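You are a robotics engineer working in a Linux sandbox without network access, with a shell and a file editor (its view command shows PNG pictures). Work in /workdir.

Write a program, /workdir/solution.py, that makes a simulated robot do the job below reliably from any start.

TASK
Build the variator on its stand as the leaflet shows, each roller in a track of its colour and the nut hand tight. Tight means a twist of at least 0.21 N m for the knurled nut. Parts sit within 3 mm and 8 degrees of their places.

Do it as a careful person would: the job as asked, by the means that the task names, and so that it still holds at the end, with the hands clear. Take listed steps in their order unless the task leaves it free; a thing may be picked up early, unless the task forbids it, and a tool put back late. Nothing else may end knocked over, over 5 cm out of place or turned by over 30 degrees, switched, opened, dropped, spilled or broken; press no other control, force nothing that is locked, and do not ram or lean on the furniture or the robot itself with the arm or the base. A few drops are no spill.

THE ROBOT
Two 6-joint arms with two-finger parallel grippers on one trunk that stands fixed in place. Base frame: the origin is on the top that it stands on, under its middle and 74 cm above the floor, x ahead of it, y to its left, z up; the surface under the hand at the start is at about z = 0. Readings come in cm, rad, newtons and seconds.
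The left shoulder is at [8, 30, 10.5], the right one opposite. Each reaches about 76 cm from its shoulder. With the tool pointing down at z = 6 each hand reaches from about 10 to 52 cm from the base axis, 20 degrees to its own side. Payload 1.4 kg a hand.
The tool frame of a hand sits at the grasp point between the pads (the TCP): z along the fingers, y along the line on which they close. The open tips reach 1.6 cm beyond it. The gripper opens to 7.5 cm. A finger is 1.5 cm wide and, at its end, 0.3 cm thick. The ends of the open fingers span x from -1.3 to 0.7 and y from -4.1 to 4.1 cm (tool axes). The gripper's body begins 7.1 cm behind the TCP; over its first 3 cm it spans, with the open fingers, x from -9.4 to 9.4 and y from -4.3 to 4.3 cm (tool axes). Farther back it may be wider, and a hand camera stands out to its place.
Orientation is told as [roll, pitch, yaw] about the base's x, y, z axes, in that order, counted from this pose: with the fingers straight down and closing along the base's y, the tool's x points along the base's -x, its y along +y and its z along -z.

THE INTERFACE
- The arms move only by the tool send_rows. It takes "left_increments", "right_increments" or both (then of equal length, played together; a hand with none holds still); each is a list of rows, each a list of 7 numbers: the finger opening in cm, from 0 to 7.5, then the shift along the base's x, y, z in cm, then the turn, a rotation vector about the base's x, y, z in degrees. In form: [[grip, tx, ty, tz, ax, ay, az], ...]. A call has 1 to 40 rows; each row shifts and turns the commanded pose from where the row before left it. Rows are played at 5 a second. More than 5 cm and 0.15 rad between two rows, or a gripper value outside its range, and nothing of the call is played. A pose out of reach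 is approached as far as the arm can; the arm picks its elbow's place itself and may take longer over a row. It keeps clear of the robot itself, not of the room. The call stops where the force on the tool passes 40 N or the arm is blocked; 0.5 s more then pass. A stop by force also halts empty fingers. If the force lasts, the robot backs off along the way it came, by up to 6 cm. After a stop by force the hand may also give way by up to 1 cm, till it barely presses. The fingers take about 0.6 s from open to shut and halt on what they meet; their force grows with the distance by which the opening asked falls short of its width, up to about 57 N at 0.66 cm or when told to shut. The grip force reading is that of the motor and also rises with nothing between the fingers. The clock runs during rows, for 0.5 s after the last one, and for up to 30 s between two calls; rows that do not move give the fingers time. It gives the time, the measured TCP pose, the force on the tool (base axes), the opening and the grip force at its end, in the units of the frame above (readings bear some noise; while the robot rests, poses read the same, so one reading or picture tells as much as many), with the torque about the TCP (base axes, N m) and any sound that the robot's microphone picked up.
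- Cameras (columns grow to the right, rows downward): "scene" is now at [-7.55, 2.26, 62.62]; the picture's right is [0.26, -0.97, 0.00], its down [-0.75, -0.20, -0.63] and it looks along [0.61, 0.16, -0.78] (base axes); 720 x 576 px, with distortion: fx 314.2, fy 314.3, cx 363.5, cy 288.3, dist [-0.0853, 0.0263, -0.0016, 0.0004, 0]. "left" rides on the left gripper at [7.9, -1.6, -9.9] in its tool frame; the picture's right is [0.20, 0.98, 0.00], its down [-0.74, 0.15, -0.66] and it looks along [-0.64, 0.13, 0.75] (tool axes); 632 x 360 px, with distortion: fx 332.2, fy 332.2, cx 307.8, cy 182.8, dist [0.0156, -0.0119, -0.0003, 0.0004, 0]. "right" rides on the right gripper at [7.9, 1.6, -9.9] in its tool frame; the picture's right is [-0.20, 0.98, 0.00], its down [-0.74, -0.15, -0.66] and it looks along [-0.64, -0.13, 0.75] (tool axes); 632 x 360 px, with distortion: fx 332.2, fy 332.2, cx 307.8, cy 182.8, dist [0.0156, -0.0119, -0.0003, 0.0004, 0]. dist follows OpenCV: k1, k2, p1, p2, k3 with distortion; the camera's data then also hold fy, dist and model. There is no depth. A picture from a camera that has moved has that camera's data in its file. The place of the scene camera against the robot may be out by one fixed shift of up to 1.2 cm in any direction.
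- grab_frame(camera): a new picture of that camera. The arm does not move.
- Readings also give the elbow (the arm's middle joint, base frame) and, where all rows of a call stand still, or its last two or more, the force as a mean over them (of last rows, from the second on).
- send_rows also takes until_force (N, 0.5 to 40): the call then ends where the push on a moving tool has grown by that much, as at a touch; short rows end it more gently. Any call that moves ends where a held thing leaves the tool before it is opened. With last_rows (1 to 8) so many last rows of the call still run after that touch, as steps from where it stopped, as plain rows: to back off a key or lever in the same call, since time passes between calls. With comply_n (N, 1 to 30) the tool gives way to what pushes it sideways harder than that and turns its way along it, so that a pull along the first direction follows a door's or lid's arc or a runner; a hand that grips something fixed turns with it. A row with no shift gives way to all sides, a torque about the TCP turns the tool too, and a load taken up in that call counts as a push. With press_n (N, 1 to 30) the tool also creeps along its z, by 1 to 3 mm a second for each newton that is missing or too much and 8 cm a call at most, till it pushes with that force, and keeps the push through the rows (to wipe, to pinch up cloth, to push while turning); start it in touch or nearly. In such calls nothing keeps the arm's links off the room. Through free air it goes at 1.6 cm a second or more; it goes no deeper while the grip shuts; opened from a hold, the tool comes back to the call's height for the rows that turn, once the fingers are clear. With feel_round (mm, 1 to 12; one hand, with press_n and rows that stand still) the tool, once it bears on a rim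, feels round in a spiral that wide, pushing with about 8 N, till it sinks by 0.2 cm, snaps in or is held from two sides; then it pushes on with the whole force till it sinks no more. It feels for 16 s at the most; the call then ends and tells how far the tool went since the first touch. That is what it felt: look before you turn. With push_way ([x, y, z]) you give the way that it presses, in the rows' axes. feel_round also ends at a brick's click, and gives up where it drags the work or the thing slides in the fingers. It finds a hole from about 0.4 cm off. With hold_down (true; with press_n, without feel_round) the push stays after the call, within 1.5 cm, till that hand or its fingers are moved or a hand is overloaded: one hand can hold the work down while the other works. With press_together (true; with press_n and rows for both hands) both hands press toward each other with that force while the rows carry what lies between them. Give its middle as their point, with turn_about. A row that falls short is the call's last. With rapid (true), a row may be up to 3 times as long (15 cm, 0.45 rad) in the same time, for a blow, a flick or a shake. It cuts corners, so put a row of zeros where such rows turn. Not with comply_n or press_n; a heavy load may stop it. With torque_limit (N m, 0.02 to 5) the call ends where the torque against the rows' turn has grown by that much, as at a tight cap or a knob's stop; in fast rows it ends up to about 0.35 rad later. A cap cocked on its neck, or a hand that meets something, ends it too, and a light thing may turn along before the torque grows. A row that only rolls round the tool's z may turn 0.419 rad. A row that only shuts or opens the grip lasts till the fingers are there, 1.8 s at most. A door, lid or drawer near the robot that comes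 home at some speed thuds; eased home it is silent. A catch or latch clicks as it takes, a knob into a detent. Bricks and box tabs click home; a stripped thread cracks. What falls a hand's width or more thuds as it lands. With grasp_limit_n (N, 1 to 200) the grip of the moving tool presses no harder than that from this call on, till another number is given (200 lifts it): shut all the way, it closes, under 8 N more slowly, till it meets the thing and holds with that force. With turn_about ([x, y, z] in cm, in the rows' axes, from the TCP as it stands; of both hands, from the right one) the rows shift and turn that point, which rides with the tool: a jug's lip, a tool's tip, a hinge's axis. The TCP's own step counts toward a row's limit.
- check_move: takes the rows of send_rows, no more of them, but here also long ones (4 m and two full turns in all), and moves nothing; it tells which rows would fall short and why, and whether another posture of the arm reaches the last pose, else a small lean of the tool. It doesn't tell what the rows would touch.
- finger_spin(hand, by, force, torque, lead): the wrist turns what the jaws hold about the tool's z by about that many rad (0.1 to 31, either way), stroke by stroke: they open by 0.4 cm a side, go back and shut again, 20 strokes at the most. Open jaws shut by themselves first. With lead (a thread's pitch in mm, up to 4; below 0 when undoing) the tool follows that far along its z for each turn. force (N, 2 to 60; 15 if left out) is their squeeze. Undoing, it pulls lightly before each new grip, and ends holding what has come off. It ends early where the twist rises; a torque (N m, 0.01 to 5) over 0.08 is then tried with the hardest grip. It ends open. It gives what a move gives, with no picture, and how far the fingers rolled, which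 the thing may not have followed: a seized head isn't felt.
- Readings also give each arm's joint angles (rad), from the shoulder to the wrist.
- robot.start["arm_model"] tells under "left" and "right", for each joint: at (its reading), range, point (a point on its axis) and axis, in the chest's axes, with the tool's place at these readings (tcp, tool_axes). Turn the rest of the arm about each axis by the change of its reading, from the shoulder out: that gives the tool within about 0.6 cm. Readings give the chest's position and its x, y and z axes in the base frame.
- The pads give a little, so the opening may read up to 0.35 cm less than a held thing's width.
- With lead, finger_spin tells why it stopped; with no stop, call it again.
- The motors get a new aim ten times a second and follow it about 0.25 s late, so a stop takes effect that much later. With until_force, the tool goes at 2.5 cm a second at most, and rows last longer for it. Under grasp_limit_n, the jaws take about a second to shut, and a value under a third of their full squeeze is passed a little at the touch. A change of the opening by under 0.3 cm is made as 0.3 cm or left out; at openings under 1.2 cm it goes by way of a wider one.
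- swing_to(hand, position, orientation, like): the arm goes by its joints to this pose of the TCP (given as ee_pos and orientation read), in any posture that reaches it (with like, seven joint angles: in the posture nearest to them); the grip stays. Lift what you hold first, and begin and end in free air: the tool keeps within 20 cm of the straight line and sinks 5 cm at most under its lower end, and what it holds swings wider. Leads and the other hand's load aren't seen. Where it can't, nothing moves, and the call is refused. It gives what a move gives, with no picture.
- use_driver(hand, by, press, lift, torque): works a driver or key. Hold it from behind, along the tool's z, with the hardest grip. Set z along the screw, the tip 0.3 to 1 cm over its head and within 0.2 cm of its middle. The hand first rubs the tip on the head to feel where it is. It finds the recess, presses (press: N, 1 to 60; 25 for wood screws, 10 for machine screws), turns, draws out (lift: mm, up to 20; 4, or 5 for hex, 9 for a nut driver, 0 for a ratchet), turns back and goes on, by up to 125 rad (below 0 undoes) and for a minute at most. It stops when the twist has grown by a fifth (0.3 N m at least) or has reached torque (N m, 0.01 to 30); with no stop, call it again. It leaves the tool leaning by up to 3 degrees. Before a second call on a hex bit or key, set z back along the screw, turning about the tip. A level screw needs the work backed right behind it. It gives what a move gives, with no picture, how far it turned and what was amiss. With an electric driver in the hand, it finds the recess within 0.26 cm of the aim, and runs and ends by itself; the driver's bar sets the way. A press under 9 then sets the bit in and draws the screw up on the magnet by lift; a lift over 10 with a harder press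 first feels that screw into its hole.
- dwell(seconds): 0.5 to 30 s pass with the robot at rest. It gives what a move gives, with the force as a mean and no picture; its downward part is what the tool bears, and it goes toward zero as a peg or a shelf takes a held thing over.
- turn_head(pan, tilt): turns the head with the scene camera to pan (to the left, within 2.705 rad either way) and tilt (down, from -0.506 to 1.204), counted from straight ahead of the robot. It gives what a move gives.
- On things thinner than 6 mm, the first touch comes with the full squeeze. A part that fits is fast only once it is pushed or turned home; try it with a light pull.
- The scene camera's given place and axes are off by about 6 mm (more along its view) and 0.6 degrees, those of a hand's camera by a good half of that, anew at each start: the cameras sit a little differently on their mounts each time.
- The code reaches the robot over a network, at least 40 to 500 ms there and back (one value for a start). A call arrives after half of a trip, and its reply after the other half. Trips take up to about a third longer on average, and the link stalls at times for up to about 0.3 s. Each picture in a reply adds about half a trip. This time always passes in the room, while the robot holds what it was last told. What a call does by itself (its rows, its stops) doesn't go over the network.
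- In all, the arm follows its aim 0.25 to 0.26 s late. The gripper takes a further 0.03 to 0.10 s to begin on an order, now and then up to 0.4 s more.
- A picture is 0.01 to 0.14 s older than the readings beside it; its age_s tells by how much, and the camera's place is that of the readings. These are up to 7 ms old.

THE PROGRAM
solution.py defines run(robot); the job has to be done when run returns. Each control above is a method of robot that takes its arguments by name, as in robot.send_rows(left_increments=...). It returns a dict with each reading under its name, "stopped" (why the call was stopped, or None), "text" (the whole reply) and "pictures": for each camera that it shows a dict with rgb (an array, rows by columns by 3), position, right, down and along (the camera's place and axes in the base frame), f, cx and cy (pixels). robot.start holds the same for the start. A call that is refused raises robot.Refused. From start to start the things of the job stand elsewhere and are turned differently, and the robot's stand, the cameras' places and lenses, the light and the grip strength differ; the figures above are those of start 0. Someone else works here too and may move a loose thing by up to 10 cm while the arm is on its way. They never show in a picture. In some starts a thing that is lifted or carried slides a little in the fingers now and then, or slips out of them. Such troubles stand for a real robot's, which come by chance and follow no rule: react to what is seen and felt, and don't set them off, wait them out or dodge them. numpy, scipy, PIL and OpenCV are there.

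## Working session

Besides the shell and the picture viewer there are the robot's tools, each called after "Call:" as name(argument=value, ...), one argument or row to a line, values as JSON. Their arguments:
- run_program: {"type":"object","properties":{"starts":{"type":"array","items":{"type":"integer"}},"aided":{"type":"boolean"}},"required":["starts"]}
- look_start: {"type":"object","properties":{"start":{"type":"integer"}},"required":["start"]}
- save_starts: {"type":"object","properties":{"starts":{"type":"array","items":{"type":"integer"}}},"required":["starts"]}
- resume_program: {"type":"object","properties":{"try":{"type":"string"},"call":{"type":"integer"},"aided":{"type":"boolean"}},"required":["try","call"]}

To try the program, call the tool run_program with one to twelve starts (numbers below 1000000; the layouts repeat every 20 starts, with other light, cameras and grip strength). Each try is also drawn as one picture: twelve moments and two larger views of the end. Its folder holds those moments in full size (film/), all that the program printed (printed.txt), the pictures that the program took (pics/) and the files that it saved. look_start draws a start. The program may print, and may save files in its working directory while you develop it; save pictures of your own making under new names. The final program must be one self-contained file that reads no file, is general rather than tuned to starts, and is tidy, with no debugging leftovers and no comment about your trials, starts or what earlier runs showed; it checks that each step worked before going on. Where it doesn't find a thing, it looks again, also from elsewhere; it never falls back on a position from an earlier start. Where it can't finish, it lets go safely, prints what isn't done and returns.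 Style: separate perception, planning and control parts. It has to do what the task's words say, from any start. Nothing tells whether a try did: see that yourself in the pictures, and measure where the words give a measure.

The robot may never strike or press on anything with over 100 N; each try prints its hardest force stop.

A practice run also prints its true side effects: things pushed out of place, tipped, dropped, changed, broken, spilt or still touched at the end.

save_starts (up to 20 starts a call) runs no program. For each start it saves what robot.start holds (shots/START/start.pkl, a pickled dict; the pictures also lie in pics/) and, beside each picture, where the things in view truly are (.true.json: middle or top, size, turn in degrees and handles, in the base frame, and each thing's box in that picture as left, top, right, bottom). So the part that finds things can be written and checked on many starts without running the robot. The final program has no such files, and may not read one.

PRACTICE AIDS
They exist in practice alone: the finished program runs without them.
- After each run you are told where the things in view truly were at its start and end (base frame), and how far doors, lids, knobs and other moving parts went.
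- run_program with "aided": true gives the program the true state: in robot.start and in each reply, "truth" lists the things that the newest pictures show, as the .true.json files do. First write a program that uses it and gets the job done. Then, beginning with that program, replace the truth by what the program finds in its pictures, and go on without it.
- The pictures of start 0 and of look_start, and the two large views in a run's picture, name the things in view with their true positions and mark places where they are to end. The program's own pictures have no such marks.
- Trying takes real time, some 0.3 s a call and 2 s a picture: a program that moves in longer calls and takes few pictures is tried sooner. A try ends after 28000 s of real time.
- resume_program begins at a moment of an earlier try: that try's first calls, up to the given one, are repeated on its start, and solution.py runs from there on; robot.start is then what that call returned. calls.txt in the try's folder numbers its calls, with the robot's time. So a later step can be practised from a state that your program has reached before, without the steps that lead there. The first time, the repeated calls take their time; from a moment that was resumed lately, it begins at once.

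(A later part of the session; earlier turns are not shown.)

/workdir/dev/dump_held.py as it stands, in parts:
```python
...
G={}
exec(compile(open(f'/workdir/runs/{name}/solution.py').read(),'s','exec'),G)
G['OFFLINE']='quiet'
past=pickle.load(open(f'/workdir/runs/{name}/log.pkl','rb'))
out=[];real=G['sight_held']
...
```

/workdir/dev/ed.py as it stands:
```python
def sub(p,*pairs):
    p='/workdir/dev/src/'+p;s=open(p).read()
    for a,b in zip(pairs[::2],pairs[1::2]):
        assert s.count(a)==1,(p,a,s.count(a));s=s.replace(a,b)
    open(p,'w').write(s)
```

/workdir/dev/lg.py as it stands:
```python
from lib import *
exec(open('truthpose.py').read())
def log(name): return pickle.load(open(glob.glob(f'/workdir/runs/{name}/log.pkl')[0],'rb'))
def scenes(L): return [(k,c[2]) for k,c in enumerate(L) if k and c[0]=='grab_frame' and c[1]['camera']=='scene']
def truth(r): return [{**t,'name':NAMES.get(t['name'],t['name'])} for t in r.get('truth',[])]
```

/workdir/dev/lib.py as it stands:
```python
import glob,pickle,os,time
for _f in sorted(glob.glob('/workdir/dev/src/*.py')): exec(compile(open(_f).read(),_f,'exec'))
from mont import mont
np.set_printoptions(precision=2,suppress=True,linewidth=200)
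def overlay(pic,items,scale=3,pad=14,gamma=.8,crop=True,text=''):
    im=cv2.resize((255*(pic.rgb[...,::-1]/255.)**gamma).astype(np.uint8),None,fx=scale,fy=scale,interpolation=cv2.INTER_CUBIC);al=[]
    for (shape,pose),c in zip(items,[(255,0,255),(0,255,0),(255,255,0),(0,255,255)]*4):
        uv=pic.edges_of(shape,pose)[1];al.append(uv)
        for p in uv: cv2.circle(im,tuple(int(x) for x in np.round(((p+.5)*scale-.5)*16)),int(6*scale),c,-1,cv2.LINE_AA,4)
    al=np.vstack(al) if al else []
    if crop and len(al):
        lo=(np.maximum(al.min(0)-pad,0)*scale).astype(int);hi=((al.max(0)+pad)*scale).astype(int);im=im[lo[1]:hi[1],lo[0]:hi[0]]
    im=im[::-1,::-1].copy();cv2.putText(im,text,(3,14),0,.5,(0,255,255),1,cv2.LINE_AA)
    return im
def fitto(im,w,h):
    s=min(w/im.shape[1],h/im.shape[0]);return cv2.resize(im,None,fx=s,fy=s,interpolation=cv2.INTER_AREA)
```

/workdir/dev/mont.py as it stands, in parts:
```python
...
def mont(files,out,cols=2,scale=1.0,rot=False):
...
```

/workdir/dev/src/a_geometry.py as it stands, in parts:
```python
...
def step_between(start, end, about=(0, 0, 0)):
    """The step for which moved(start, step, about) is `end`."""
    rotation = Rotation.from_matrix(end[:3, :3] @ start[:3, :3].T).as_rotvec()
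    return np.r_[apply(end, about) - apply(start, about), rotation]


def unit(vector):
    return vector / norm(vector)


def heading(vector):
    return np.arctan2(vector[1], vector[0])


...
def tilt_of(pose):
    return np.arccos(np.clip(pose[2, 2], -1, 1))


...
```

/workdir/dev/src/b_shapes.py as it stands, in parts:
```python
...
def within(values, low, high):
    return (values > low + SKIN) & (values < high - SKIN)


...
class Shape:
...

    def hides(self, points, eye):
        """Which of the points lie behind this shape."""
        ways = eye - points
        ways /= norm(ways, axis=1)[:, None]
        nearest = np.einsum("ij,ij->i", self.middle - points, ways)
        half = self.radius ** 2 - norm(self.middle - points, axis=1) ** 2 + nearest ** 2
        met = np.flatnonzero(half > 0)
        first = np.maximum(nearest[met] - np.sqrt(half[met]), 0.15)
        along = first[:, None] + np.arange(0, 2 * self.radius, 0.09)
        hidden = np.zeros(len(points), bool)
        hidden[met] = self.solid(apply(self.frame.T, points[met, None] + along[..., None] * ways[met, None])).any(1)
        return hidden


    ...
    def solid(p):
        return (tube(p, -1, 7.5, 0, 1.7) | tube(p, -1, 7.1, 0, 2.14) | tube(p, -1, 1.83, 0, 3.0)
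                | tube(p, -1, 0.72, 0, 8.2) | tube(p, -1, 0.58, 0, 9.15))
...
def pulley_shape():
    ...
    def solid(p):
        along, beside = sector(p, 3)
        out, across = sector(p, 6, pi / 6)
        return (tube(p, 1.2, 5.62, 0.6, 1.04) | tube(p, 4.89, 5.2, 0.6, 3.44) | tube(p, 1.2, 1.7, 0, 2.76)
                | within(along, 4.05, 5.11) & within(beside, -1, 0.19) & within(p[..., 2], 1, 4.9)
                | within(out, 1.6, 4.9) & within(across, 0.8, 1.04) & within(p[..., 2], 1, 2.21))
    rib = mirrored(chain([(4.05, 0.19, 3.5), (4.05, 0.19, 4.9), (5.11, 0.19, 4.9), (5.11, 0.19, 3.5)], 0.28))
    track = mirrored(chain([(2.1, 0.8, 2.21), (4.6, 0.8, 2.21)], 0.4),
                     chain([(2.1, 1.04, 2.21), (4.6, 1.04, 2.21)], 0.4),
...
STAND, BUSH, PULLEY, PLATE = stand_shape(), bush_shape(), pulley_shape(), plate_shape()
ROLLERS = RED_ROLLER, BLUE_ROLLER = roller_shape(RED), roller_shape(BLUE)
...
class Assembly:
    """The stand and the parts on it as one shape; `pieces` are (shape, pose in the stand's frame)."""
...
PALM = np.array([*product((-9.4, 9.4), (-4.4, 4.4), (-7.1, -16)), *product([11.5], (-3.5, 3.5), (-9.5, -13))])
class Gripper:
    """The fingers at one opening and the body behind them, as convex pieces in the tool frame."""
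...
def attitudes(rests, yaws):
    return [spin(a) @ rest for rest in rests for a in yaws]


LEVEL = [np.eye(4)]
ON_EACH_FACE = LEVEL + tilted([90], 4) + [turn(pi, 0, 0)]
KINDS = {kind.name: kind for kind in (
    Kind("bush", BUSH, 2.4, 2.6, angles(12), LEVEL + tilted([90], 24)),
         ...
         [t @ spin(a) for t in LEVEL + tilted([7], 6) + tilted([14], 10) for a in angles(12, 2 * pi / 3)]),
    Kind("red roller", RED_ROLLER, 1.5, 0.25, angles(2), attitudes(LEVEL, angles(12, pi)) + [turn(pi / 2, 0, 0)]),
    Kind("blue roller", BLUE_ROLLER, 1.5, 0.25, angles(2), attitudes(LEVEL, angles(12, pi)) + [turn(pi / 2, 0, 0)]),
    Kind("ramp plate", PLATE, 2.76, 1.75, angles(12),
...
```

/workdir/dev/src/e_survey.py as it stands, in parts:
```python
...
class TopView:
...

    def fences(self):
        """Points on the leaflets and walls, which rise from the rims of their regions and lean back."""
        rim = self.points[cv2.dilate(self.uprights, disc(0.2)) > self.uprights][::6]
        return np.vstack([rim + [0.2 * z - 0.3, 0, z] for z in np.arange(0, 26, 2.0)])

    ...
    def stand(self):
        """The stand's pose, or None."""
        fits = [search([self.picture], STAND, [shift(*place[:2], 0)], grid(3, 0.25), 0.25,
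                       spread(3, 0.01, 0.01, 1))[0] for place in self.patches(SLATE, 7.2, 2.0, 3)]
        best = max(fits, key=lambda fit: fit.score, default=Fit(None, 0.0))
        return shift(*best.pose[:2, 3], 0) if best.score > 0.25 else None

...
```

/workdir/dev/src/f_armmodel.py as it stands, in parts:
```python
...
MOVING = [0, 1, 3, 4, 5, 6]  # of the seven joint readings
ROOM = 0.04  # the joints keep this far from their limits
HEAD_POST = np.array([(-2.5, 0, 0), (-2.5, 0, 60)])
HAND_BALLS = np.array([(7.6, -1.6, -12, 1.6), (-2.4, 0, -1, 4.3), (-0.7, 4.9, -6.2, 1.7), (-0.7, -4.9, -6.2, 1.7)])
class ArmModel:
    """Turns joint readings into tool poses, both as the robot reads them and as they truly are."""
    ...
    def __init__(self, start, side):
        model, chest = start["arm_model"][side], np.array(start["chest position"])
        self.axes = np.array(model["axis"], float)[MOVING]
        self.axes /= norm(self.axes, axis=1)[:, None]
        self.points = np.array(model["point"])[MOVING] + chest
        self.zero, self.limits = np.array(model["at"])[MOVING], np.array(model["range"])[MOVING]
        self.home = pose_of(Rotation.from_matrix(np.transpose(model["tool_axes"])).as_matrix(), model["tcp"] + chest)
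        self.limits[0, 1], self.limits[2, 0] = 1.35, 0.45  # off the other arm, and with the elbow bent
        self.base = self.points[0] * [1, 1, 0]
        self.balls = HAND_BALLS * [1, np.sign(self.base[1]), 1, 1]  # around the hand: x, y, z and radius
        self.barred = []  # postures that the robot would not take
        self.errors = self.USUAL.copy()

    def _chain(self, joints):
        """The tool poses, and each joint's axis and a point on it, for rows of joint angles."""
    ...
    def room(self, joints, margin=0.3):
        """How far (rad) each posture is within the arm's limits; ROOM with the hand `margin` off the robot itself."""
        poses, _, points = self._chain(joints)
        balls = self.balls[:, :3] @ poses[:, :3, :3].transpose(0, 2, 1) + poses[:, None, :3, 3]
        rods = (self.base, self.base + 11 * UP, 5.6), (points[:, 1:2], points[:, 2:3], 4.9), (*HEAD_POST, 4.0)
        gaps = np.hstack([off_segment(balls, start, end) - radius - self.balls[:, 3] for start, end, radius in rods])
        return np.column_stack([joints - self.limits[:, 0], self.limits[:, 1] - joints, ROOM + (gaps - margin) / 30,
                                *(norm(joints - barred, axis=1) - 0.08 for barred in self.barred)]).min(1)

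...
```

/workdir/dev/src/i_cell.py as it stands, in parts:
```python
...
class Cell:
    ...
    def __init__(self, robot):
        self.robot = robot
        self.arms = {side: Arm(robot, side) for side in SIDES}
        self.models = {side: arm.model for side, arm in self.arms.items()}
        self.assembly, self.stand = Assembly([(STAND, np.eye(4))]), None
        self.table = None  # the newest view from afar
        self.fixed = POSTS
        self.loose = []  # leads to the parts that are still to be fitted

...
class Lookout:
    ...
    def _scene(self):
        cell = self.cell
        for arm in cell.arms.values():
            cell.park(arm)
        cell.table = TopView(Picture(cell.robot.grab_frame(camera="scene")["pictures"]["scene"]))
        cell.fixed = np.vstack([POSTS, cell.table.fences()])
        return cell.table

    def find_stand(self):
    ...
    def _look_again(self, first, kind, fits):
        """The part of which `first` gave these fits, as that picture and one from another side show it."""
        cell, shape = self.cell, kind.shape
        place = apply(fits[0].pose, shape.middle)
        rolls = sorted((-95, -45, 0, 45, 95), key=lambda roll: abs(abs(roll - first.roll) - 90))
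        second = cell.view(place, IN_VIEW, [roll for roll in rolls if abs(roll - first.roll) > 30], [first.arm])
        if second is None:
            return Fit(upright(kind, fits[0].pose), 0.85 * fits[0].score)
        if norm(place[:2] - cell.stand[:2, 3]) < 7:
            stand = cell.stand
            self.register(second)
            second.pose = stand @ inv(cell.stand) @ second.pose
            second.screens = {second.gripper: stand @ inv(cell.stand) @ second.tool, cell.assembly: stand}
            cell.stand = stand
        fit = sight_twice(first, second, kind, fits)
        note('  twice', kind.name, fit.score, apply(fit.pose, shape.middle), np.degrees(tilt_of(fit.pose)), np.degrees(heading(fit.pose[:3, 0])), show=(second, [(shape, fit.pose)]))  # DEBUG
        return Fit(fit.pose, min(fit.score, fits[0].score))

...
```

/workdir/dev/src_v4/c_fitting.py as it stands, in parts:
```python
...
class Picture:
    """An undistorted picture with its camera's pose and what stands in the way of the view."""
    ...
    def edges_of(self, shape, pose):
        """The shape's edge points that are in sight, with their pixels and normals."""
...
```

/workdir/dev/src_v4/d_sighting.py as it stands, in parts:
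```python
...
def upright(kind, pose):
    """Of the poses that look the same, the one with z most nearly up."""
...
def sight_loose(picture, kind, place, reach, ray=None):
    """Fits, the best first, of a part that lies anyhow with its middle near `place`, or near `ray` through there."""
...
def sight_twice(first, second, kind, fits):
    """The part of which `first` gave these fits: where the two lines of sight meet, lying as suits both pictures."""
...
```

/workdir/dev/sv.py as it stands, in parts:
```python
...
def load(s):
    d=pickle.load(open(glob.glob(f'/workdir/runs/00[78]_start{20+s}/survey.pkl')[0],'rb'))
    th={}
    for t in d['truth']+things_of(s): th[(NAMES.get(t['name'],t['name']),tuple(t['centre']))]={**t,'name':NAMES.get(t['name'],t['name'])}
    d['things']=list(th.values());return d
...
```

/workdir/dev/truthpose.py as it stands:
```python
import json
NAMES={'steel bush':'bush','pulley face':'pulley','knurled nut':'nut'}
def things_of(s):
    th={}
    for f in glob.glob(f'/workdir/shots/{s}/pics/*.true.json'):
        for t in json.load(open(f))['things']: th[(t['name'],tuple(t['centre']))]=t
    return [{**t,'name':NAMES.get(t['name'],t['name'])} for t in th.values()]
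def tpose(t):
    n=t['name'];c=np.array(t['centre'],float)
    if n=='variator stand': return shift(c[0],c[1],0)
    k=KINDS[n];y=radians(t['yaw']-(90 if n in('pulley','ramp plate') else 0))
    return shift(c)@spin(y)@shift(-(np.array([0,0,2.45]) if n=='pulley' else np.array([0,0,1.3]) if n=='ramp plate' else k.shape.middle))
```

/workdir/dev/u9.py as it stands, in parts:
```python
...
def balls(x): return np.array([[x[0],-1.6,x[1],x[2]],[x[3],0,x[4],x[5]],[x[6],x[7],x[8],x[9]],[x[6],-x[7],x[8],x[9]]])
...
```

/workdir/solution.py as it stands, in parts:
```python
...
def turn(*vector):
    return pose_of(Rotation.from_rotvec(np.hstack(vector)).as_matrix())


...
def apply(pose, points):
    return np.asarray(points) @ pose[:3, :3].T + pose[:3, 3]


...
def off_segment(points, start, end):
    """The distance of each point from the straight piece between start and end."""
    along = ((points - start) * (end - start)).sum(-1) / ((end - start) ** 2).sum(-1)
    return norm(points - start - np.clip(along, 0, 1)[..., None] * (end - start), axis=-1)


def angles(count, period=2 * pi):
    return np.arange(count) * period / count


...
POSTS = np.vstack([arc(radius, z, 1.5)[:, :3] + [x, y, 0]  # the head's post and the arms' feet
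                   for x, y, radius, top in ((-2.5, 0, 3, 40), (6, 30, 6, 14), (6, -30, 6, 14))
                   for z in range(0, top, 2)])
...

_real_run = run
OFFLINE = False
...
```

```bash
cd /workdir/dev && awk -F'[][]' '$2>=112 && $2<=160' ../runs/019_start51/notes.txt | grep -v EXTRA | cut -c1-150 | head -60; python - <<'E'
from lg import *
L=log('019_start51')
for k in (126,128,130,132):
    for j in (k,k+1):
        if L[j][0]=='grab_frame': print(j,[(t['centre'],t['yaw'],t['tilt']) for t in truth(L[j][2]) if t['name']=='red roller' and t['centre'][2]>4])
L=log('019_start45');m=ArmModel(L[0],'right');r=L[151][2];print(m._chain(np.array(r['right_joint angles'])[MOVING][None])[2][0,4], [l for l in r['text'].splitlines() if 'leant' in l])
E
```

```text
[112]   shut 1.39 [ 0.    0.16  0.18  0.01 -0.13  0.15]
[114]     held fits 0.58 0.52 [-0.12 -0.04  0.02  0.42 -0.02 -0.12] [ 0.   -0.02 -0.2   0.46  0.01 -0.05]
[114]   held 0.58 #49 col 1.00
[116]     held fits 0.66 0.67 [-0.06 -0.02  0.08  0.5  -0.03  0.17] [-0.1  -0.02  0.15  0.51 -0.03  0.05]
[116]   held 0.66 #50 col 1.00
[116]     register 0.63 [-0.07  0.06 -0.07  0.02  0.2   0.29]
[118]     held fits 0.41 0.58 [-0.03  0.01  0.01  0.09 -0.07  0.24] [-0.64  0.04  0.75 -0.08 -0.17  0.37]
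[118]   held 0.58 #51 col 0.99
[118]     register 0.61 [ 0.02  0.01  0.   -0.08 -0.16 -0.29]
[124]     settled [0. 0.] [ 0.03  0.16 -0.02  0.45 -0.16 -0.03]
[125]     lower 0.13 [ 0.    0.28  0.68  0.54 -0.39 -0.03] [0.7, 0.4, 4.2]
[126]     lower -0.45 [ 0.19  0.65  0.2   1.67 -1.02  0.03] [0.2, 0.1, 6.0]
[131]     register 0.62 [ 0.02 -0.07 -0.    0.02  0.   -0.07]
[131] confirm 0.31 [-0.3   0.04 -0.   -0.03 -0.23 -1.3 ] 2.92 #52 col 1.00
[131] SETBACK the red roller is not seen in its seat
[133] survey 0.57 0.57 [-0.11 -0.02  0.2 ]
[135]     register 0.61 [-0.04 -0.05 -0.02  0.16 -0.13  0.04]
[135]   first red roller 0.45 [21.86 -5.81  5.21] 2.11 #53 col 1.00
[137]     register 0.63 [-0.04  0.06 -0.   -0.26 -0.08  0.07]
[137]   twice red roller 0.38 [21.9  -5.62  4.62] 0.0 104.5 #54 col 0.95
[137]   first red roller 0.44 [23.46 -8.14  5.27] 0.03 #55 col 1.00
[139]     register 0.63 [ 0.06 -0.02  0.   -0.14 -0.1  -0.19]
[139]   twice red roller 0.33 [22.1  -8.02  7.35] 0.0 9.38 #56 col 0.50
[139]   first red roller 0.21 [ 25.65 -11.33   5.4 ] 3.15 #57 col 0.68
[141]   first red roller 0.6 [ 41.03 -23.54   1.55] 0.91 #58 col 1.00
[143]   twice red roller 0.62 [ 40.9  -23.36   1.82] 0.0 -179.83 #59 col 1.00
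[143] plan red roller right 1 1.21 lean [15.  15.1] [22.3  -5.43  5.12] [ 0.17  0.29  1.84  0.78  1.6   0.17  0.95  0.01  2.01  0.91  1.42 -0.48]
[145]   hover 0.67 [ 0.01  0.01  0.06 -1.49  0.01 -0.82] #60 col 1.00
[147]   at grip [-0.04  0.06  0.08  0.01  0.44 -0.11]
[148]   shut 1.39 [ 0.    0.04  0.07 -0.28  0.22 -0.07]
[150]     held fits 0.56 0.56 [-0.12  0.01  0.04 -0.21 -0.    0.13] [-0.22  0.    0.18 -0.21  0.01  0.08]
[150]   held 0.56 #61 col 1.00
[152]     held fits 0.59 0.6 [-0.03 -0.01  0.06 -0.01  0.    0.04] [-0.14 -0.02  0.22 -0.08 -0.02 -0.11]
[152]   held 0.59 #62 col 1.00
[152]     register 0.6 [-0.05  0.12  0.02 -0.14  0.31  0.29]
[154]     held fits 0.44 0.45 [ 0.01 -0.03  0.01 -0.03 -0.02 -0.13] [ 0.08 -0.02 -0.07  0.02 -0.   -0.05]
[154]   held 0.44 #63 col 1.00
[154]     register 0.59 [ 0.09  0.05 -0.03 -1.03  0.1  -0.3 ]
[160]     settled [0. 0.] [ 0.54  1.01  0.19  2.41 -1.25  0.18]
131 [([21.9, -6.2, 5.5], 77.0, 44)]
133 [([21.9, -6.2, 5.5], 77.0, 44)]
[ 20.24 -44.48  29.77] ['the right forearm leant on something, up to 17 N']
```

```bash
cd /workdir/dev && cat > w11.py <<'E'
import re,glob,numpy as np,collections,sys
S=collections.defaultdict(list);Lw=collections.defaultdict(list)
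for f in sorted(glob.glob('../runs/%s_start*/notes.txt'%sys.argv[1])):
    if '019_start51' in f: continue
    lines=open(f).read().splitlines();kind=''
    for i,l in enumerate(lines):
        if '] plan ' in l: kind=l.split()[2];seat='None' not in l
        if 'settled' in l:
            v=np.array(re.findall(r'\[(.*?)\]',l)[2].split(),float);S[kind].append((np.hypot(*v[:2]),abs(v[2]),f[8:19],l.split()[0]))
        if ' lower ' in l and seat and not any(' lower ' in x for x in lines[i+1:i+3]):
            v=np.array(re.findall(r'\[(.*?)\]',l)[1].split(),float);Lw[kind].append((round(np.hypot(*v[:2]),2),v[2],f[8:19],l.split()[0]))
for k in S:
    print(k,len(S[k]),'settled xy',np.percentile([x[0] for x in S[k]],[50,95,100]).round(2),'z',np.percentile([x[1] for x in S[k]],[50,95,100]).round(2),'| lower xy',np.percentile([x[0] for x in Lw[k]],[50,90]).round(2),[(float(a),float(b),c,d) for a,b,c,d in sorted(Lw[k])[-3:]])
E
python w11.py "01[589]"; cat /tmp/dump.log
```

```text
bush 27 settled xy [0.05 0.17 0.18] z [0.06 0.19 0.36] | lower xy [0.17 0.26] [(0.27, -0.22, '015_start24', '[62]'), (0.27, 2.64, '015_start25', '[97]'), (0.28, 1.67, '015_start31', '[64]')]
pulley 26 settled xy [0.08 0.28 0.36] z [0.06 0.31 0.33] | lower xy [0.08 0.13] [(0.13, 0.86, '015_start20', '[108]'), (0.17, -0.1, '019_start48', '[95]'), (0.18, -0.1, '019_start58', '[89]')]
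red 96 settled xy [0.06 0.24 0.45] z [0.08 0.28 0.49] | lower xy [0.09 0.21] [(0.38, 0.58, '015_start25', '[237]'), (0.41, 0.62, '015_start25', '[245]'), (0.55, 0.25, '019_start50', '[154]')]
blue 83 settled xy [0.07 0.25 0.34] z [0.08 0.28 0.41] | lower xy [0.09 0.17] [(0.23, 0.75, '019_start53', '[288]'), (0.27, -0.16, '019_start41', '[251]'), (0.28, 0.06, '015_start22', '[298]')]
ramp 26 settled xy [0.05 0.15 0.24] z [0.06 0.22 0.23] | lower xy [0.13 0.22] [(0.22, 0.17, '015_start26', '[318]'), (0.23, 0.22, '019_start45', '[377]'), (0.24, 0.19, '015_start20', '[354]')]
slide 144 settled xy [0.06 0.28 0.57] z [0.08 0.37 0.57] | lower xy [0.08 0.2 ] [(0.61, 0.3, '015_start23', '[409]'), (0.64, -0.12, '015_start23', '[429]'), (1.12, 0.0, '015_start23', '[646]')]
nut 28 settled xy [0.08 0.27 0.31] z [0.06 0.25 0.31] | lower xy [0.1 0.2] [(0.2, 0.82, '015_start22', '[469]'), (0.21, 0.67, '015_start23', '[989]'), (0.22, 0.66, '019_start45', '[515]')]
```

```bash
cd /workdir/dev && cp -r src src_v5 && python - <<'E'
from ed import sub
# wall
sub('e_survey.py','''    def fences(self):
''','''    def wall(self):
        """The y of the wall on the right, or of this view's rim if it shows none."""
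        x, y = self.points[:, 0, 0], self.points[0, :, 1]
        return np.median(np.where((self.uprights[(x > 24) & (x < 40)] > 0) & (y < -40), y, y.min()).max(1))

    def fences(self):
''')
sub('f_armmodel.py','''        self.barred = []  # postures that the robot would not take
''','''        self.barred = []  # postures that the robot would not take
        self.wall = -np.inf  # its y
''','''ROOM with the hand `margin` off the robot itself."""''','''ROOM with the hand `margin` off robot and wall."""''',
'''        gaps = np.hstack([off_segment(balls, start, end) - radius - self.balls[:, 3] for start, end, radius in rods])
''','''        gaps = np.hstack([off_segment(balls, start, end) - radius - self.balls[:, 3] for start, end, radius in rods]
                         + [points[:, 3:, 1] - WRIST - self.wall, poses[:, 1, :3] @ PALM.T + poses[:, 1, 3:] - self.wall])
''','''HEAD_POST =''','''WRIST = 5.2  # the wrist's motors reach this far from their axes
HEAD_POST =''')
sub('i_cell.py','''        cell.fixed = np.vstack([POSTS, cell.table.fences()])
''','''        cell.fixed = np.vstack([POSTS, cell.table.fences()])
        cell.models["right"].wall = cell.table.wall()
''')
# pulley ramp, overlap
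sub('b_shapes.py','''                | within(out, 1.6, 4.9) & within(across, 0.8, 1.04) & within(p[..., 2], 1, 2.21))
''','''                | within(out, 1.6, 4.9) & within(across, 0.8, 1.04) & within(p[..., 2], 1, 2.21)
                | within(out, 3.4, 4.9) & within(across, -1, 0.9) & within(p[..., 2], 1, out - 2.6))
''','''    def hides(self, points, eye):
        hidden = np.zeros(len(points), bool)
        for shape, pose in self.pieces[::-1]:''','''    def overlap(self, shape, pose):
        """The share of the shape at this pose that would be inside the assembly."""
        points = apply(pose, shape.flesh)
        return np.any([piece.solid(apply(inv(place @ piece.frame), points)) for piece, place in self.pieces], 0).mean()

    def hides(self, points, eye):
        hidden = np.zeros(len(points), bool)
        for shape, pose in self.pieces[::-1]:''',
'''KINDS = {''','''ON_TREAD_OR_END = attitudes(LEVEL, angles(12, pi)) + [turn(pi / 2, 0, 0)]
KINDS = {''',
'''RED_ROLLER, 1.5, 0.25, angles(2), attitudes(LEVEL, angles(12, pi)) + [turn(pi / 2, 0, 0)]),''','''RED_ROLLER, 1.5, 0.25, angles(2), ON_TREAD_OR_END),''',
'''BLUE_ROLLER, 1.5, 0.25, angles(2), attitudes(LEVEL, angles(12, pi)) + [turn(pi / 2, 0, 0)]),''','''BLUE_ROLLER, 1.5, 0.25, angles(2), ON_TREAD_OR_END),''')
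E
cat > w12.py <<'E'
# sightings on top, with the run's own code up to there
import sys,pickle
name=sys.argv[1];calls=eval(sys.argv[2])
G={}
exec(compile(open(f'/workdir/runs/{name}/solution.py').read(),'s','exec'),G)
G['OFFLINE']='quiet';G['note']=lambda *a,**k:None
past=pickle.load(open(f'/workdir/runs/{name}/log.pkl','rb'))[:max(calls)+2]
out=[];real=G['sight_twice']
nm=lambda s:'STAND' if s is G['STAND'] else [k for k,v in G['KINDS'].items() if v.shape is s][0]
def pack(p,k):
    asm=[(s,q) for s,q in p.screens.items() if isinstance(s,G['Assembly'])][0]
    return dict(data=past[k][2]['pictures'][past[k][1]['camera']],pose=p.pose,tool=p.screens[p.gripper],opening=p.gripper.opening,stand=asm[1],pieces=[(nm(s),q) for s,q in asm[0].pieces],truth=past[k][2]['truth'])
look=G['Arm'].look
def mylook(self):
    p=look(self);p.call=len(G['_LOG'])-1;return p
G['Arm'].look=mylook
def rec(first,second,kind,fits):
    if second.call in calls: out.append((second.call,kind.name,pack(first,first.call),pack(second,second.call),fits[0].pose))
    return real(first,second,kind,fits)
G['sight_twice']=rec
try: G['_real_run'](G['Logged'](None,past))
except Exception as e: print(repr(e))
pickle.dump(out,open(f'/workdir/tmp/top_{name}.pkl','wb'));print(len(out))
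E
(python w12.py 019_start51 "[137,139]"; python w12.py 019_start57 "[195,199,256,260,262]"; python w12.py 019_start45 "[95,109]") 2>&1 | tail; cat /tmp/dump.log
```

```text
Still running in the background as job /tmp/bash_jobs.1000/39dad6c236ab (pid 7076).
```

```bash
cat /tmp/bash_jobs.1000/39dad6c236ab/stdout /tmp/bash_jobs.1000/39dad6c236ab/stderr; ls /tmp/bash_jobs.1000/39dad6c236ab; cat /tmp/dump.log; ls -la /workdir/tmp/*.pkl; ps aux | grep -E "w12|dump_held" | grep -v grep | cut -c1-150; cd /workdir/dev; diff -r src src_v5 | grep -c '^[<>]'
```

```text
Again: no hand can take the red roller as it lies.
Again: the right arm stopped: stopped in row 4 (right hand): the arm was blocked; the commanded pose is now the measured one.
Again: the right arm stopped: stopped in row 8 (right hand): the arm was blocked; the commanded pose is now the measured one.
Again: no hand can take the red roller as it lies.
EOFError('end of log')
5
Again: the pulley is not where it was.
Again: the left arm stopped: stopped in row 19 (left hand): the held thing left the tool; the commanded pose is now the measured one.
EOFError('end of log')
2
The variator is built.
018_start43 39 545 545
Again: the ramp plate is not where it was.
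Again: no ramp plate is to be seen.
Again: no ramp plate is to be seen.
Again: no ramp plate is to be seen.
Again: no ramp plate is to be seen.
Again: no ramp plate is to be seen.
Again: no ramp plate is to be seen.
Again: no ramp plate is to be seen.
Not done: the ramp plate could not be fitted. Still to be fitted: 1 x ramp plate, 3 x slide piece, 1 x nut.
018_start52 25 549 549
The variator is built.
018_start55 41 580 580
s:1951: RuntimeWarning: invalid value encountered in arccos
pid
rc
stderr
stdout
waiter
The variator is built.
018_start43 39 545 545
Again: the ramp plate is not where it was.
Again: no ramp plate is to be seen.
Again: no ramp plate is to be seen.
Again: no ramp plate is to be seen.
Again: no ramp plate is to be seen.
Again: no ramp plate is to be seen.
Again: no ramp plate is to be seen.
Again: no ramp plate is to be seen.
Not done: the ramp plate could not be fitted. Still to be fitted: 1 x ramp plate, 3 x slide piece, 1 x nut.
018_start52 25 549 549
The variator is built.
018_start55 41 580 580
s:1951: RuntimeWarning: invalid value encountered in arccos
The variator is built.
018_start56 41 562 562
The variator is built.
019_start41 39 551 551
Again: the blue roller is not where it was.
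The variator is built.
019_start46 42 619 619
Again: the pulley is not where it was.
Again: the left arm stopped: stopped in row 19 (left hand): the held thing left the tool; the commanded pose is now the measured one.
Again: the right arm stopped: stopped in row 6 (right hand): the arm was blocked; the commanded pose is now the measured one.
The variator is built.
019_start45 38 622 622
-rw-r--r-- 1 agent agent     1562 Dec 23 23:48 /workdir/tmp/Ms.pkl
-rw-r--r-- 1 agent agent     2090 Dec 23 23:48 /workdir/tmp/Ms2.pkl
-rw-r--r-- 1 agent agent    11648 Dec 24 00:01 /workdir/tmp/Ms3.pkl
-rw-r--r-- 1 agent agent 26753063 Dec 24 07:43 /workdir/tmp/held_018_start43.pkl
-rw-r--r-- 1 agent agent 17154580 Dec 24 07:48 /workdir/tmp/held_018_start52.pkl
-rw-r--r-- 1 agent agent 28124861 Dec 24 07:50 /workdir/tmp/held_018_start55.pkl
-rw-r--r-- 1 agent agent 28125882 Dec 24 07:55 /workdir/tmp/held_018_start56.pkl
-rw-r--r-- 1 agent agent 26760125 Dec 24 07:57 /workdir/tmp/held_019_start41.pkl
-rw-r--r-- 1 agent agent 26067586 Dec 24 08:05 /workdir/tmp/held_019_start45.pkl
-rw-r--r-- 1 agent agent 28810186 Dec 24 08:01 /workdir/tmp/held_019_start46.pkl
-rw-r--r-- 1 agent agent  2743845 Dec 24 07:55 /workdir/tmp/top_019_start45.pkl
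-rw-r--r-- 1 agent agent  2058190 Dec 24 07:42 /workdir/tmp/top_019_start51.pkl
-rw-r--r-- 1 agent agent  6173963 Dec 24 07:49 /workdir/tmp/top_019_start57.pkl
-rw-r--r-- 1 agent agent    41314 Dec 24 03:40 /workdir/tmp/u2.pkl
agent     7017  0.0  0.0   3528  2400 ?        S    07:37   0:00 xargs -P2 -n1 python dump_held.py
26
```

```bash
cd /workdir/dev && cat > w13.py <<'E'
from lg import *
import copy,sys
note=lambda *a,**k:None
def SH(n): return STAND if n=='STAND' else KINDS[n].shape
def pic(d):
    p=Picture(d['data']);p.pose=d['pose'];p.gripper=Gripper(d['opening']);p.tool=d['tool'];p.asm=Assembly([(SH(n),q) for n,q in d['pieces']]);p.stand=d['stand']
    p.screens={p.gripper:d['tool'],p.asm:d['stand']};return p
for name in ('019_start51','019_start57','019_start45'):
    for call,kn,a,b,pose in pickle.load(open(f'../tmp/top_{name}.pkl','rb')):
        A,B=pic(a),pic(b);kind=KINDS[kn];sh=kind.shape
        at=apply(pose,sh.middle);st=[t for t in truth(a) if t['name']=='variator stand'][0]['centre']
        print(name,call,kn,'truth',[(np.round(np.array(t['centre'])-[*st[:2],0],1).tolist(),t['tilt']) for t in truth(a) if t['name']==kn and t['centre'][2]>4])
        k2=copy.copy(kind)
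        if sh in ROLLERS: k2.attitudes=kind.attitudes+attitudes([turn(radians(t),0,0) for t in (22,45)],angles(24))
        for k,ray in ((kind,None),(k2,None),(k2,unit(at-A.pose[:3,3]))):
            t=time.time();fits=sight_loose(A,k,at,1.8,ray);f=sight_twice(A,B,k,fits)
            ov=lambda f:A.asm.overlap(sh,inv(A.stand)@f.pose)
            print('   first %.2f ov %.2f'%(fits[0].score,ov(fits[0])),apply(inv(A.stand)@fits[0].pose,sh.middle),'twice %.2f ov %.2f'%(f.score,ov(f)),apply(f.pose,sh.middle)-[*A.stand[:2,3],0],round(np.degrees(tilt_of(f.pose))),'t %.1f'%(time.time()-t))
E
python w13.py
```

```text
019_start51 137 red roller truth [([0.1, 2.8, 5.5], 44)]
   first 0.53 ov 0.04 [0.46 2.67 4.92] twice 0.42 ov 0.16 [-0.05  2.27  4.97] 8 t 8.4
   first 0.62 ov 0.00 [0.01 2.65 5.46] twice 0.44 ov 0.08 [-0.07  2.58  4.81] 9 t 12.1
   first 0.62 ov 0.01 [0.17 2.76 5.23] twice 0.45 ov 0.11 [-0.04  2.61  4.72] 9 t 11.6
019_start51 139 red roller truth [([0.1, 2.8, 5.5], 44)]
   first 0.16 ov 0.08 [2.81 1.41 5.13] twice 0.17 ov 0.61 [4.25 1.62 4.12] 0 t 8.4
   first 0.18 ov 0.04 [2.31 0.65 5.42] twice 0.23 ov 0.42 [0.33 0.47 7.58] 49 t 11.7
   first 0.30 ov 0.29 [4.09 0.96 3.42] twice 0.26 ov 0.41 [4.22 0.92 3.4 ] 24 t 9.4
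019_start57 195 red roller truth [([0.0, 3.0, 5.2], 90), ([-2.5, -1.4, 5.2], 90)]
   first 0.52 ov 0.34 [ 4.46 -2.35  4.94] twice 0.47 ov 0.41 [ 4.46 -2.59  4.55] 6 t 8.7
   first 0.57 ov 0.31 [ 4.15 -1.91  5.41] twice 0.61 ov 0.34 [ 4.28 -2.33  4.79] 29 t 10.7
   first 0.57 ov 0.42 [ 4.18 -2.77  4.59] twice 0.60 ov 0.34 [ 4.09 -2.52  4.79] 25 t 11.0
019_start57 199 red roller truth [([0.0, 3.0, 5.2], 90), ([-2.5, -1.4, 5.2], 90)]
   first 0.49 ov 0.34 [ 4.47 -2.4   4.93] twice 0.46 ov 0.36 [ 4.47 -2.34  4.77] 0 t 8.6
   first 0.59 ov 0.19 [ 4.08 -1.76  5.61] twice 0.60 ov 0.33 [ 4.25 -2.19  4.88] 26 t 8.9
   first 0.49 ov 0.24 [ 4.15 -2.25  5.61] twice 0.60 ov 0.32 [ 4.03 -2.26  5.22] 27 t 12.3
019_start57 256 red roller truth [([0.0, 3.0, 5.2], 90), ([-2.5, -1.4, 5.2], 90)]
   first 0.33 ov 0.29 [ 4.33 -1.97  5.38] twice 0.38 ov 0.36 [ 4.45 -2.51  4.65] 0 t 9.0
   first 0.60 ov 0.29 [ 3.96 -2.14  5.52] twice 0.59 ov 0.33 [ 4.06 -2.27  5.15] 27 t 11.5
   first 0.34 ov 0.29 [ 4.53 -2.61  4.85] twice 0.57 ov 0.34 [ 4.1  -2.38  4.88] 24 t 12.1
019_start57 260 red roller truth [([0.0, 3.0, 5.2], 90), ([-2.5, -1.4, 5.2], 90)]
   first 0.62 ov 0.17 [-0.16  3.69  6.22] twice 0.60 ov 0.86 [0.11 3.08 4.93] 0 t 7.2
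   first 0.62 ov 0.17 [-0.16  3.69  6.22] twice 0.60 ov 0.86 [0.11 3.08 4.93] 0 t 9.7
   first 0.64 ov 0.72 [-0.08  2.97  5.49] twice 0.62 ov 1.00 [0.03 2.9  5.07] 0 t 12.9
019_start57 262 red roller truth [([0.0, 3.0, 5.2], 90), ([-2.5, -1.4, 5.2], 90)]
   first 0.49 ov 0.33 [ 4.53 -2.55  4.77] twice 0.43 ov 0.41 [ 4.49 -2.52  4.54] 0 t 6.6
   first 0.57 ov 0.28 [ 4.11 -1.83  5.49] twice 0.60 ov 0.34 [ 4.05 -2.46  5.  ] 26 t 8.5
   first 0.55 ov 0.48 [ 4.33 -2.71  4.33] twice 0.56 ov 0.46 [ 4.3  -2.52  4.42] 25 t 9.3
019_start45 95 pulley truth [([0.5, -0.3, 8.9], 15)]
   first 0.35 ov 0.02 [ 1.17 -2.    7.02] twice 0.50 ov 0.00 [ 0.91 -0.52  8.8 ] 14 t 39.0
   first 0.35 ov 0.02 [ 1.17 -2.    7.02] twice 0.50 ov 0.00 [ 0.91 -0.52  8.8 ] 14 t 43.7
   first 0.66 ov 0.00 [ 0.58 -0.43  9.22] twice 0.67 ov 0.00 [ 0.61 -0.38  9.26] 15 t 45.5
019_start45 109 pulley truth [([0.5, -0.3, 8.9], 15)]
   first 0.34 ov 0.02 [ 1.18 -1.97  7.09] twice 0.49 ov 0.00 [ 0.89 -0.52  8.81] 14 t 42.5
   first 0.34 ov 0.02 [ 1.18 -1.97  7.09] twice 0.49 ov 0.00 [ 0.89 -0.52  8.81] 14 t 45.1
   first 0.65 ov 0.00 [ 0.59 -0.45  9.2 ] twice 0.66 ov 0.00 [ 0.59 -0.38  9.25] 15 t 49.0
```

```bash
cd /workdir/dev && cat > /tmp/q.py <<'E'
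exec(open('w13.py').read().split('for name in')[0])
call,kn,a,b,pose=pickle.load(open('../tmp/top_019_start51.pkl','rb'))[0]
A,B=pic(a),pic(b);kind=KINDS[kn];sh=kind.shape;at=apply(pose,sh.middle)
k=copy.copy(kind);k.attitudes=kind.attitudes+attitudes([turn(radians(t),0,0) for t in (22,45)],angles(24))
fits=sight_loose(A,k,at,1.8);f=sight_twice(A,B,k,fits)
p=fits[0].pose;o=sight_loose(B,k,p[:3,3],0.6,unit(p[:3,3]-A.pose[:3,3]))
for x in fits[:4]+o[:4]: print(round(x.score,2),apply(inv(A.stand),x.pose[:3,3]),round(np.degrees(tilt_of(upright(kind,x.pose)))),round(np.degrees(heading(x.pose[:3,1]))))
mont([fitto(overlay(P,[(sh,q)],pad=50),420,400) for P,q in ((A,p),(B,p),(B,o[0].pose),(A,f.pose),(B,f.pose))],'../tmp/m.png',3)
E
python - < /tmp/q.py; cat /tmp/dump.log | grep start
```

```text
0.62 [0.01 2.65 5.46] 33 -4
0.55 [0.42 2.85 5.17] 47 -5
0.55 [0.3  2.83 5.38] 46 -9
0.54 [0.29 2.83 5.38] 46 -6
0.6 [-0.01  1.92  5.54] 8 -163
0.49 [-0.06  3.48  4.53] 21 -81
0.46 [0.11 2.8  5.56] 40 -3
0.44 [0.1  2.96 5.34] 44 -17
018_start43 39 545 545
018_start52 25 549 549
018_start55 41 580 580
018_start56 41 562 562
019_start41 39 551 551
019_start46 42 619 619
019_start45 38 622 622
019_start47 42 607 607
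019_start48 40 591 591
```

View /workdir/tmp/m.png

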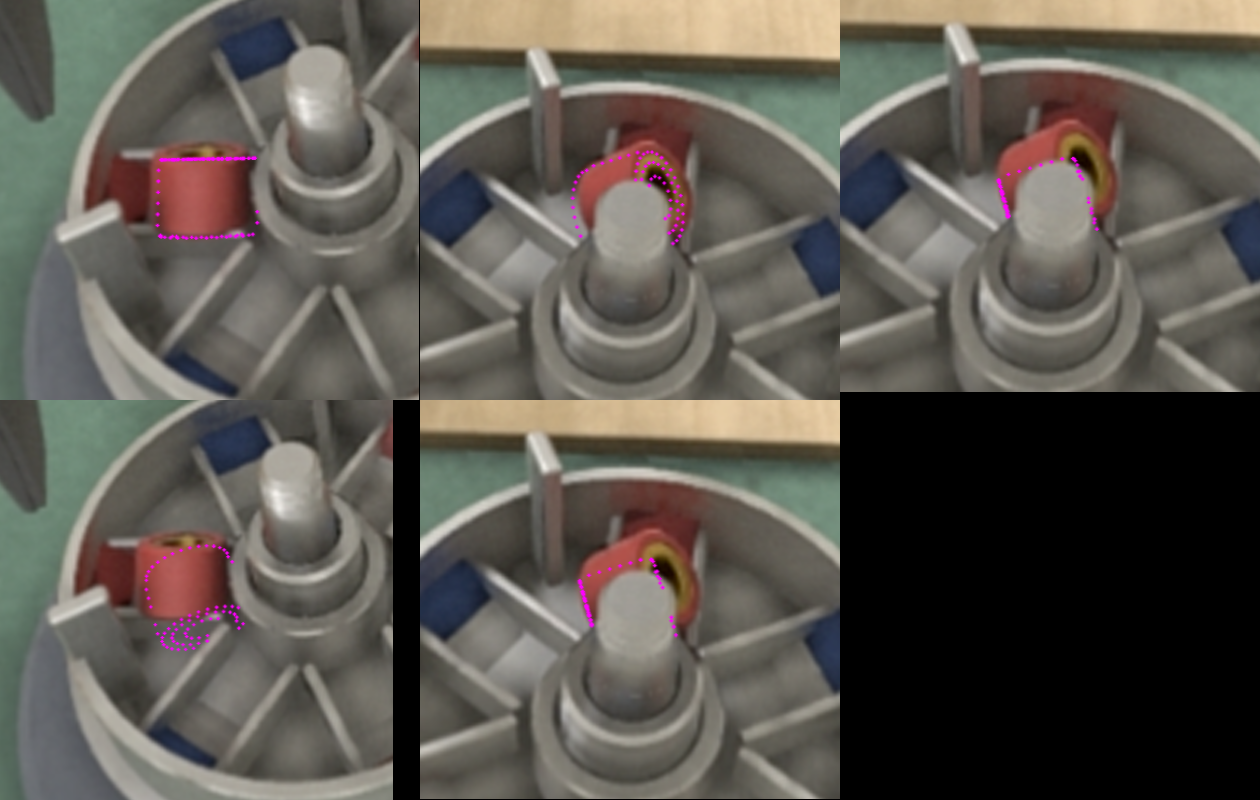

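```bash
sleep 560; grep start /tmp/dump.log | wc -l
```

```text
13
```

```bash
sleep 420; grep start /tmp/dump.log | wc -l; cd /workdir/dev; cat > hd.py <<'E'
from lg import *
import copy,sys
note=lambda *a,**k:None
def SH(n): return STAND if n=='STAND' else KINDS[n].shape
def pic(d):
    p=Picture(d['data']);p.pose=d['pose'];p.gripper=Gripper(d['opening']);p.tool=d['tool'];p.asm=Assembly([(SH(n),q) for n,q in d['pieces']]);p.stand=d['stand']
    p.screens={p.gripper:d['tool'],p.asm:d['stand']};return p
def held(name): return pickle.load(open(f'/workdir/tmp/held_{name}.pkl','rb'))
E
python - <<'E'
exec(open('hd.py').read())
ims=[]
for name,calls in (('019_start50',(47,137)),('019_start51',(118,)),('019_start52',(116,134,207,374))):
    try: H=held(name)
    except Exception: continue
    for d in H:
        if d['call'] in calls:
            p=pic(d);sh=SH(d['kind'])
            ims.append(fitto(overlay(p,[(sh,p.tool@d['grip']),(sh,p.tool@d['fit'])],scale=4,pad=20,text=f"{name} {d['call']}"),420,400))
mont(ims,'../tmp/m.png',4);print(len(ims))
E
```

```text
16
7
```

View /workdir/tmp/m.png

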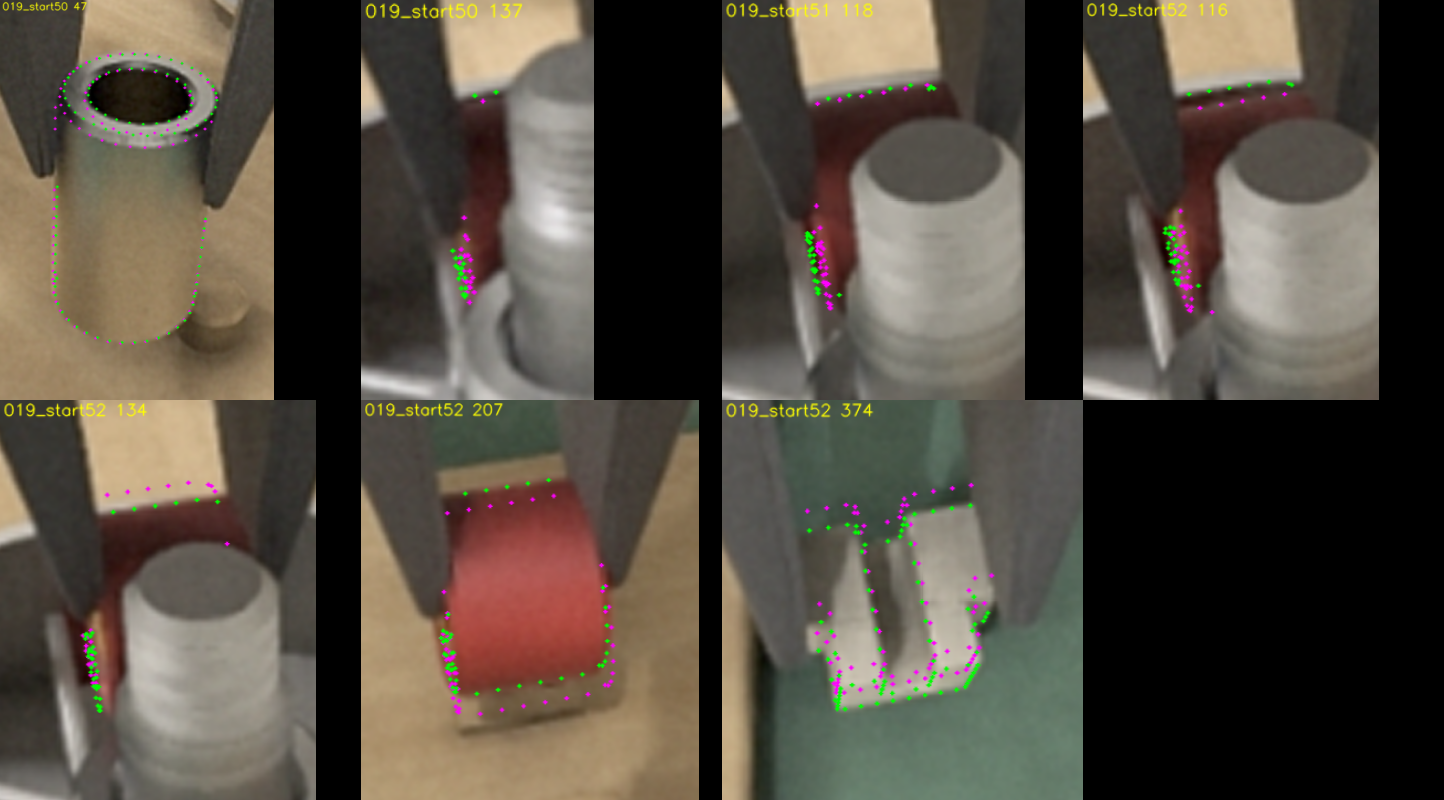

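```bash
cd /workdir/dev; python - <<'E'
exec(open('hd.py').read())
R=[]
for f in sorted(glob.glob('../tmp/held_*.pkl')):
    name=f[12:-4]
    for d in held(name):
        p=pic(d);sh=SH(d['kind']);T=p.tool@d['grip']
        n1=len(p.edges_of(sh,T)[0]);p.screens.pop(p.asm);n0=len(p.edges_of(sh,T)[0])
        s=step_between(d['grip'],d['fit'],sh.middle)
        R.append((n1/n0,norm(s[:3]),name,d['call'],d['kind'],n1,n0))
pickle.dump(R,open('/tmp/vis.pkl','wb'))
for kind in KINDS:
    r=[x for x in R if x[4]==kind];v=np.array([x[0] for x in r]);s=np.array([x[1] for x in r])
    print(kind,len(r),[(f'{a}-{b}',int(((v>=a)&(v<b)).sum()),round(float(s[(v>=a)&(v<b)].max(initial=0)),2)) for a,b in ((0,.5),(.5,.6),(.6,.7),(.7,.8),(.8,.9),(.9,1.01))])
print([(round(x[0],2),round(float(x[1]),2),x[2][4:],x[3],x[5],x[6]) for x in R if x[1]>.2 and x[0]<.97])
E
```

```text
bush 48 [('0-0.5', 0, 0.0), ('0.5-0.6', 0, 0.0), ('0.6-0.7', 0, 0.0), ('0.7-0.8', 0, 0.0), ('0.8-0.9', 0, 0.0), ('0.9-1.01', 48, 0.27)]
pulley 46 [('0-0.5', 0, 0.0), ('0.5-0.6', 0, 0.0), ('0.6-0.7', 0, 0.0), ('0.7-0.8', 0, 0.0), ('0.8-0.9', 0, 0.0), ('0.9-1.01', 46, 0.13)]
red roller 176 [('0-0.5', 6, 0.86), ('0.5-0.6', 3, 0.04), ('0.6-0.7', 24, 0.98), ('0.7-0.8', 15, 0.92), ('0.8-0.9', 3, 0.07), ('0.9-1.01', 125, 0.93)]
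blue roller 131 [('0-0.5', 0, 0.0), ('0.5-0.6', 0, 0.0), ('0.6-0.7', 16, 0.08), ('0.7-0.8', 7, 0.54), ('0.8-0.9', 3, 0.16), ('0.9-1.01', 105, 0.13)]
ramp plate 40 [('0-0.5', 0, 0.0), ('0.5-0.6', 0, 0.0), ('0.6-0.7', 0, 0.0), ('0.7-0.8', 0, 0.0), ('0.8-0.9', 0, 0.0), ('0.9-1.01', 40, 0.3)]
slide piece 136 [('0-0.5', 0, 0.0), ('0.5-0.6', 0, 0.0), ('0.6-0.7', 0, 0.0), ('0.7-0.8', 0, 0.0), ('0.8-0.9', 0, 0.0), ('0.9-1.01', 136, 0.31)]
nut 44 [('0-0.5', 0, 0.0), ('0.5-0.6', 0, 0.0), ('0.6-0.7', 0, 0.0), ('0.7-0.8', 0, 0.0), ('0.8-0.9', 0, 0.0), ('0.9-1.01', 44, 0.18)]
[(0.49, 0.68, 'start50', 137, 22, 45), (0.68, 0.98, 'start51', 118, 34, 50), (0.49, 0.86, 'start51', 382, 22, 45), (0.7, 0.92, 'start52', 116, 38, 54), (0.62, 0.49, 'start52', 134, 30, 48), (0.71, 0.54, 'start53', 271, 34, 48)]
```

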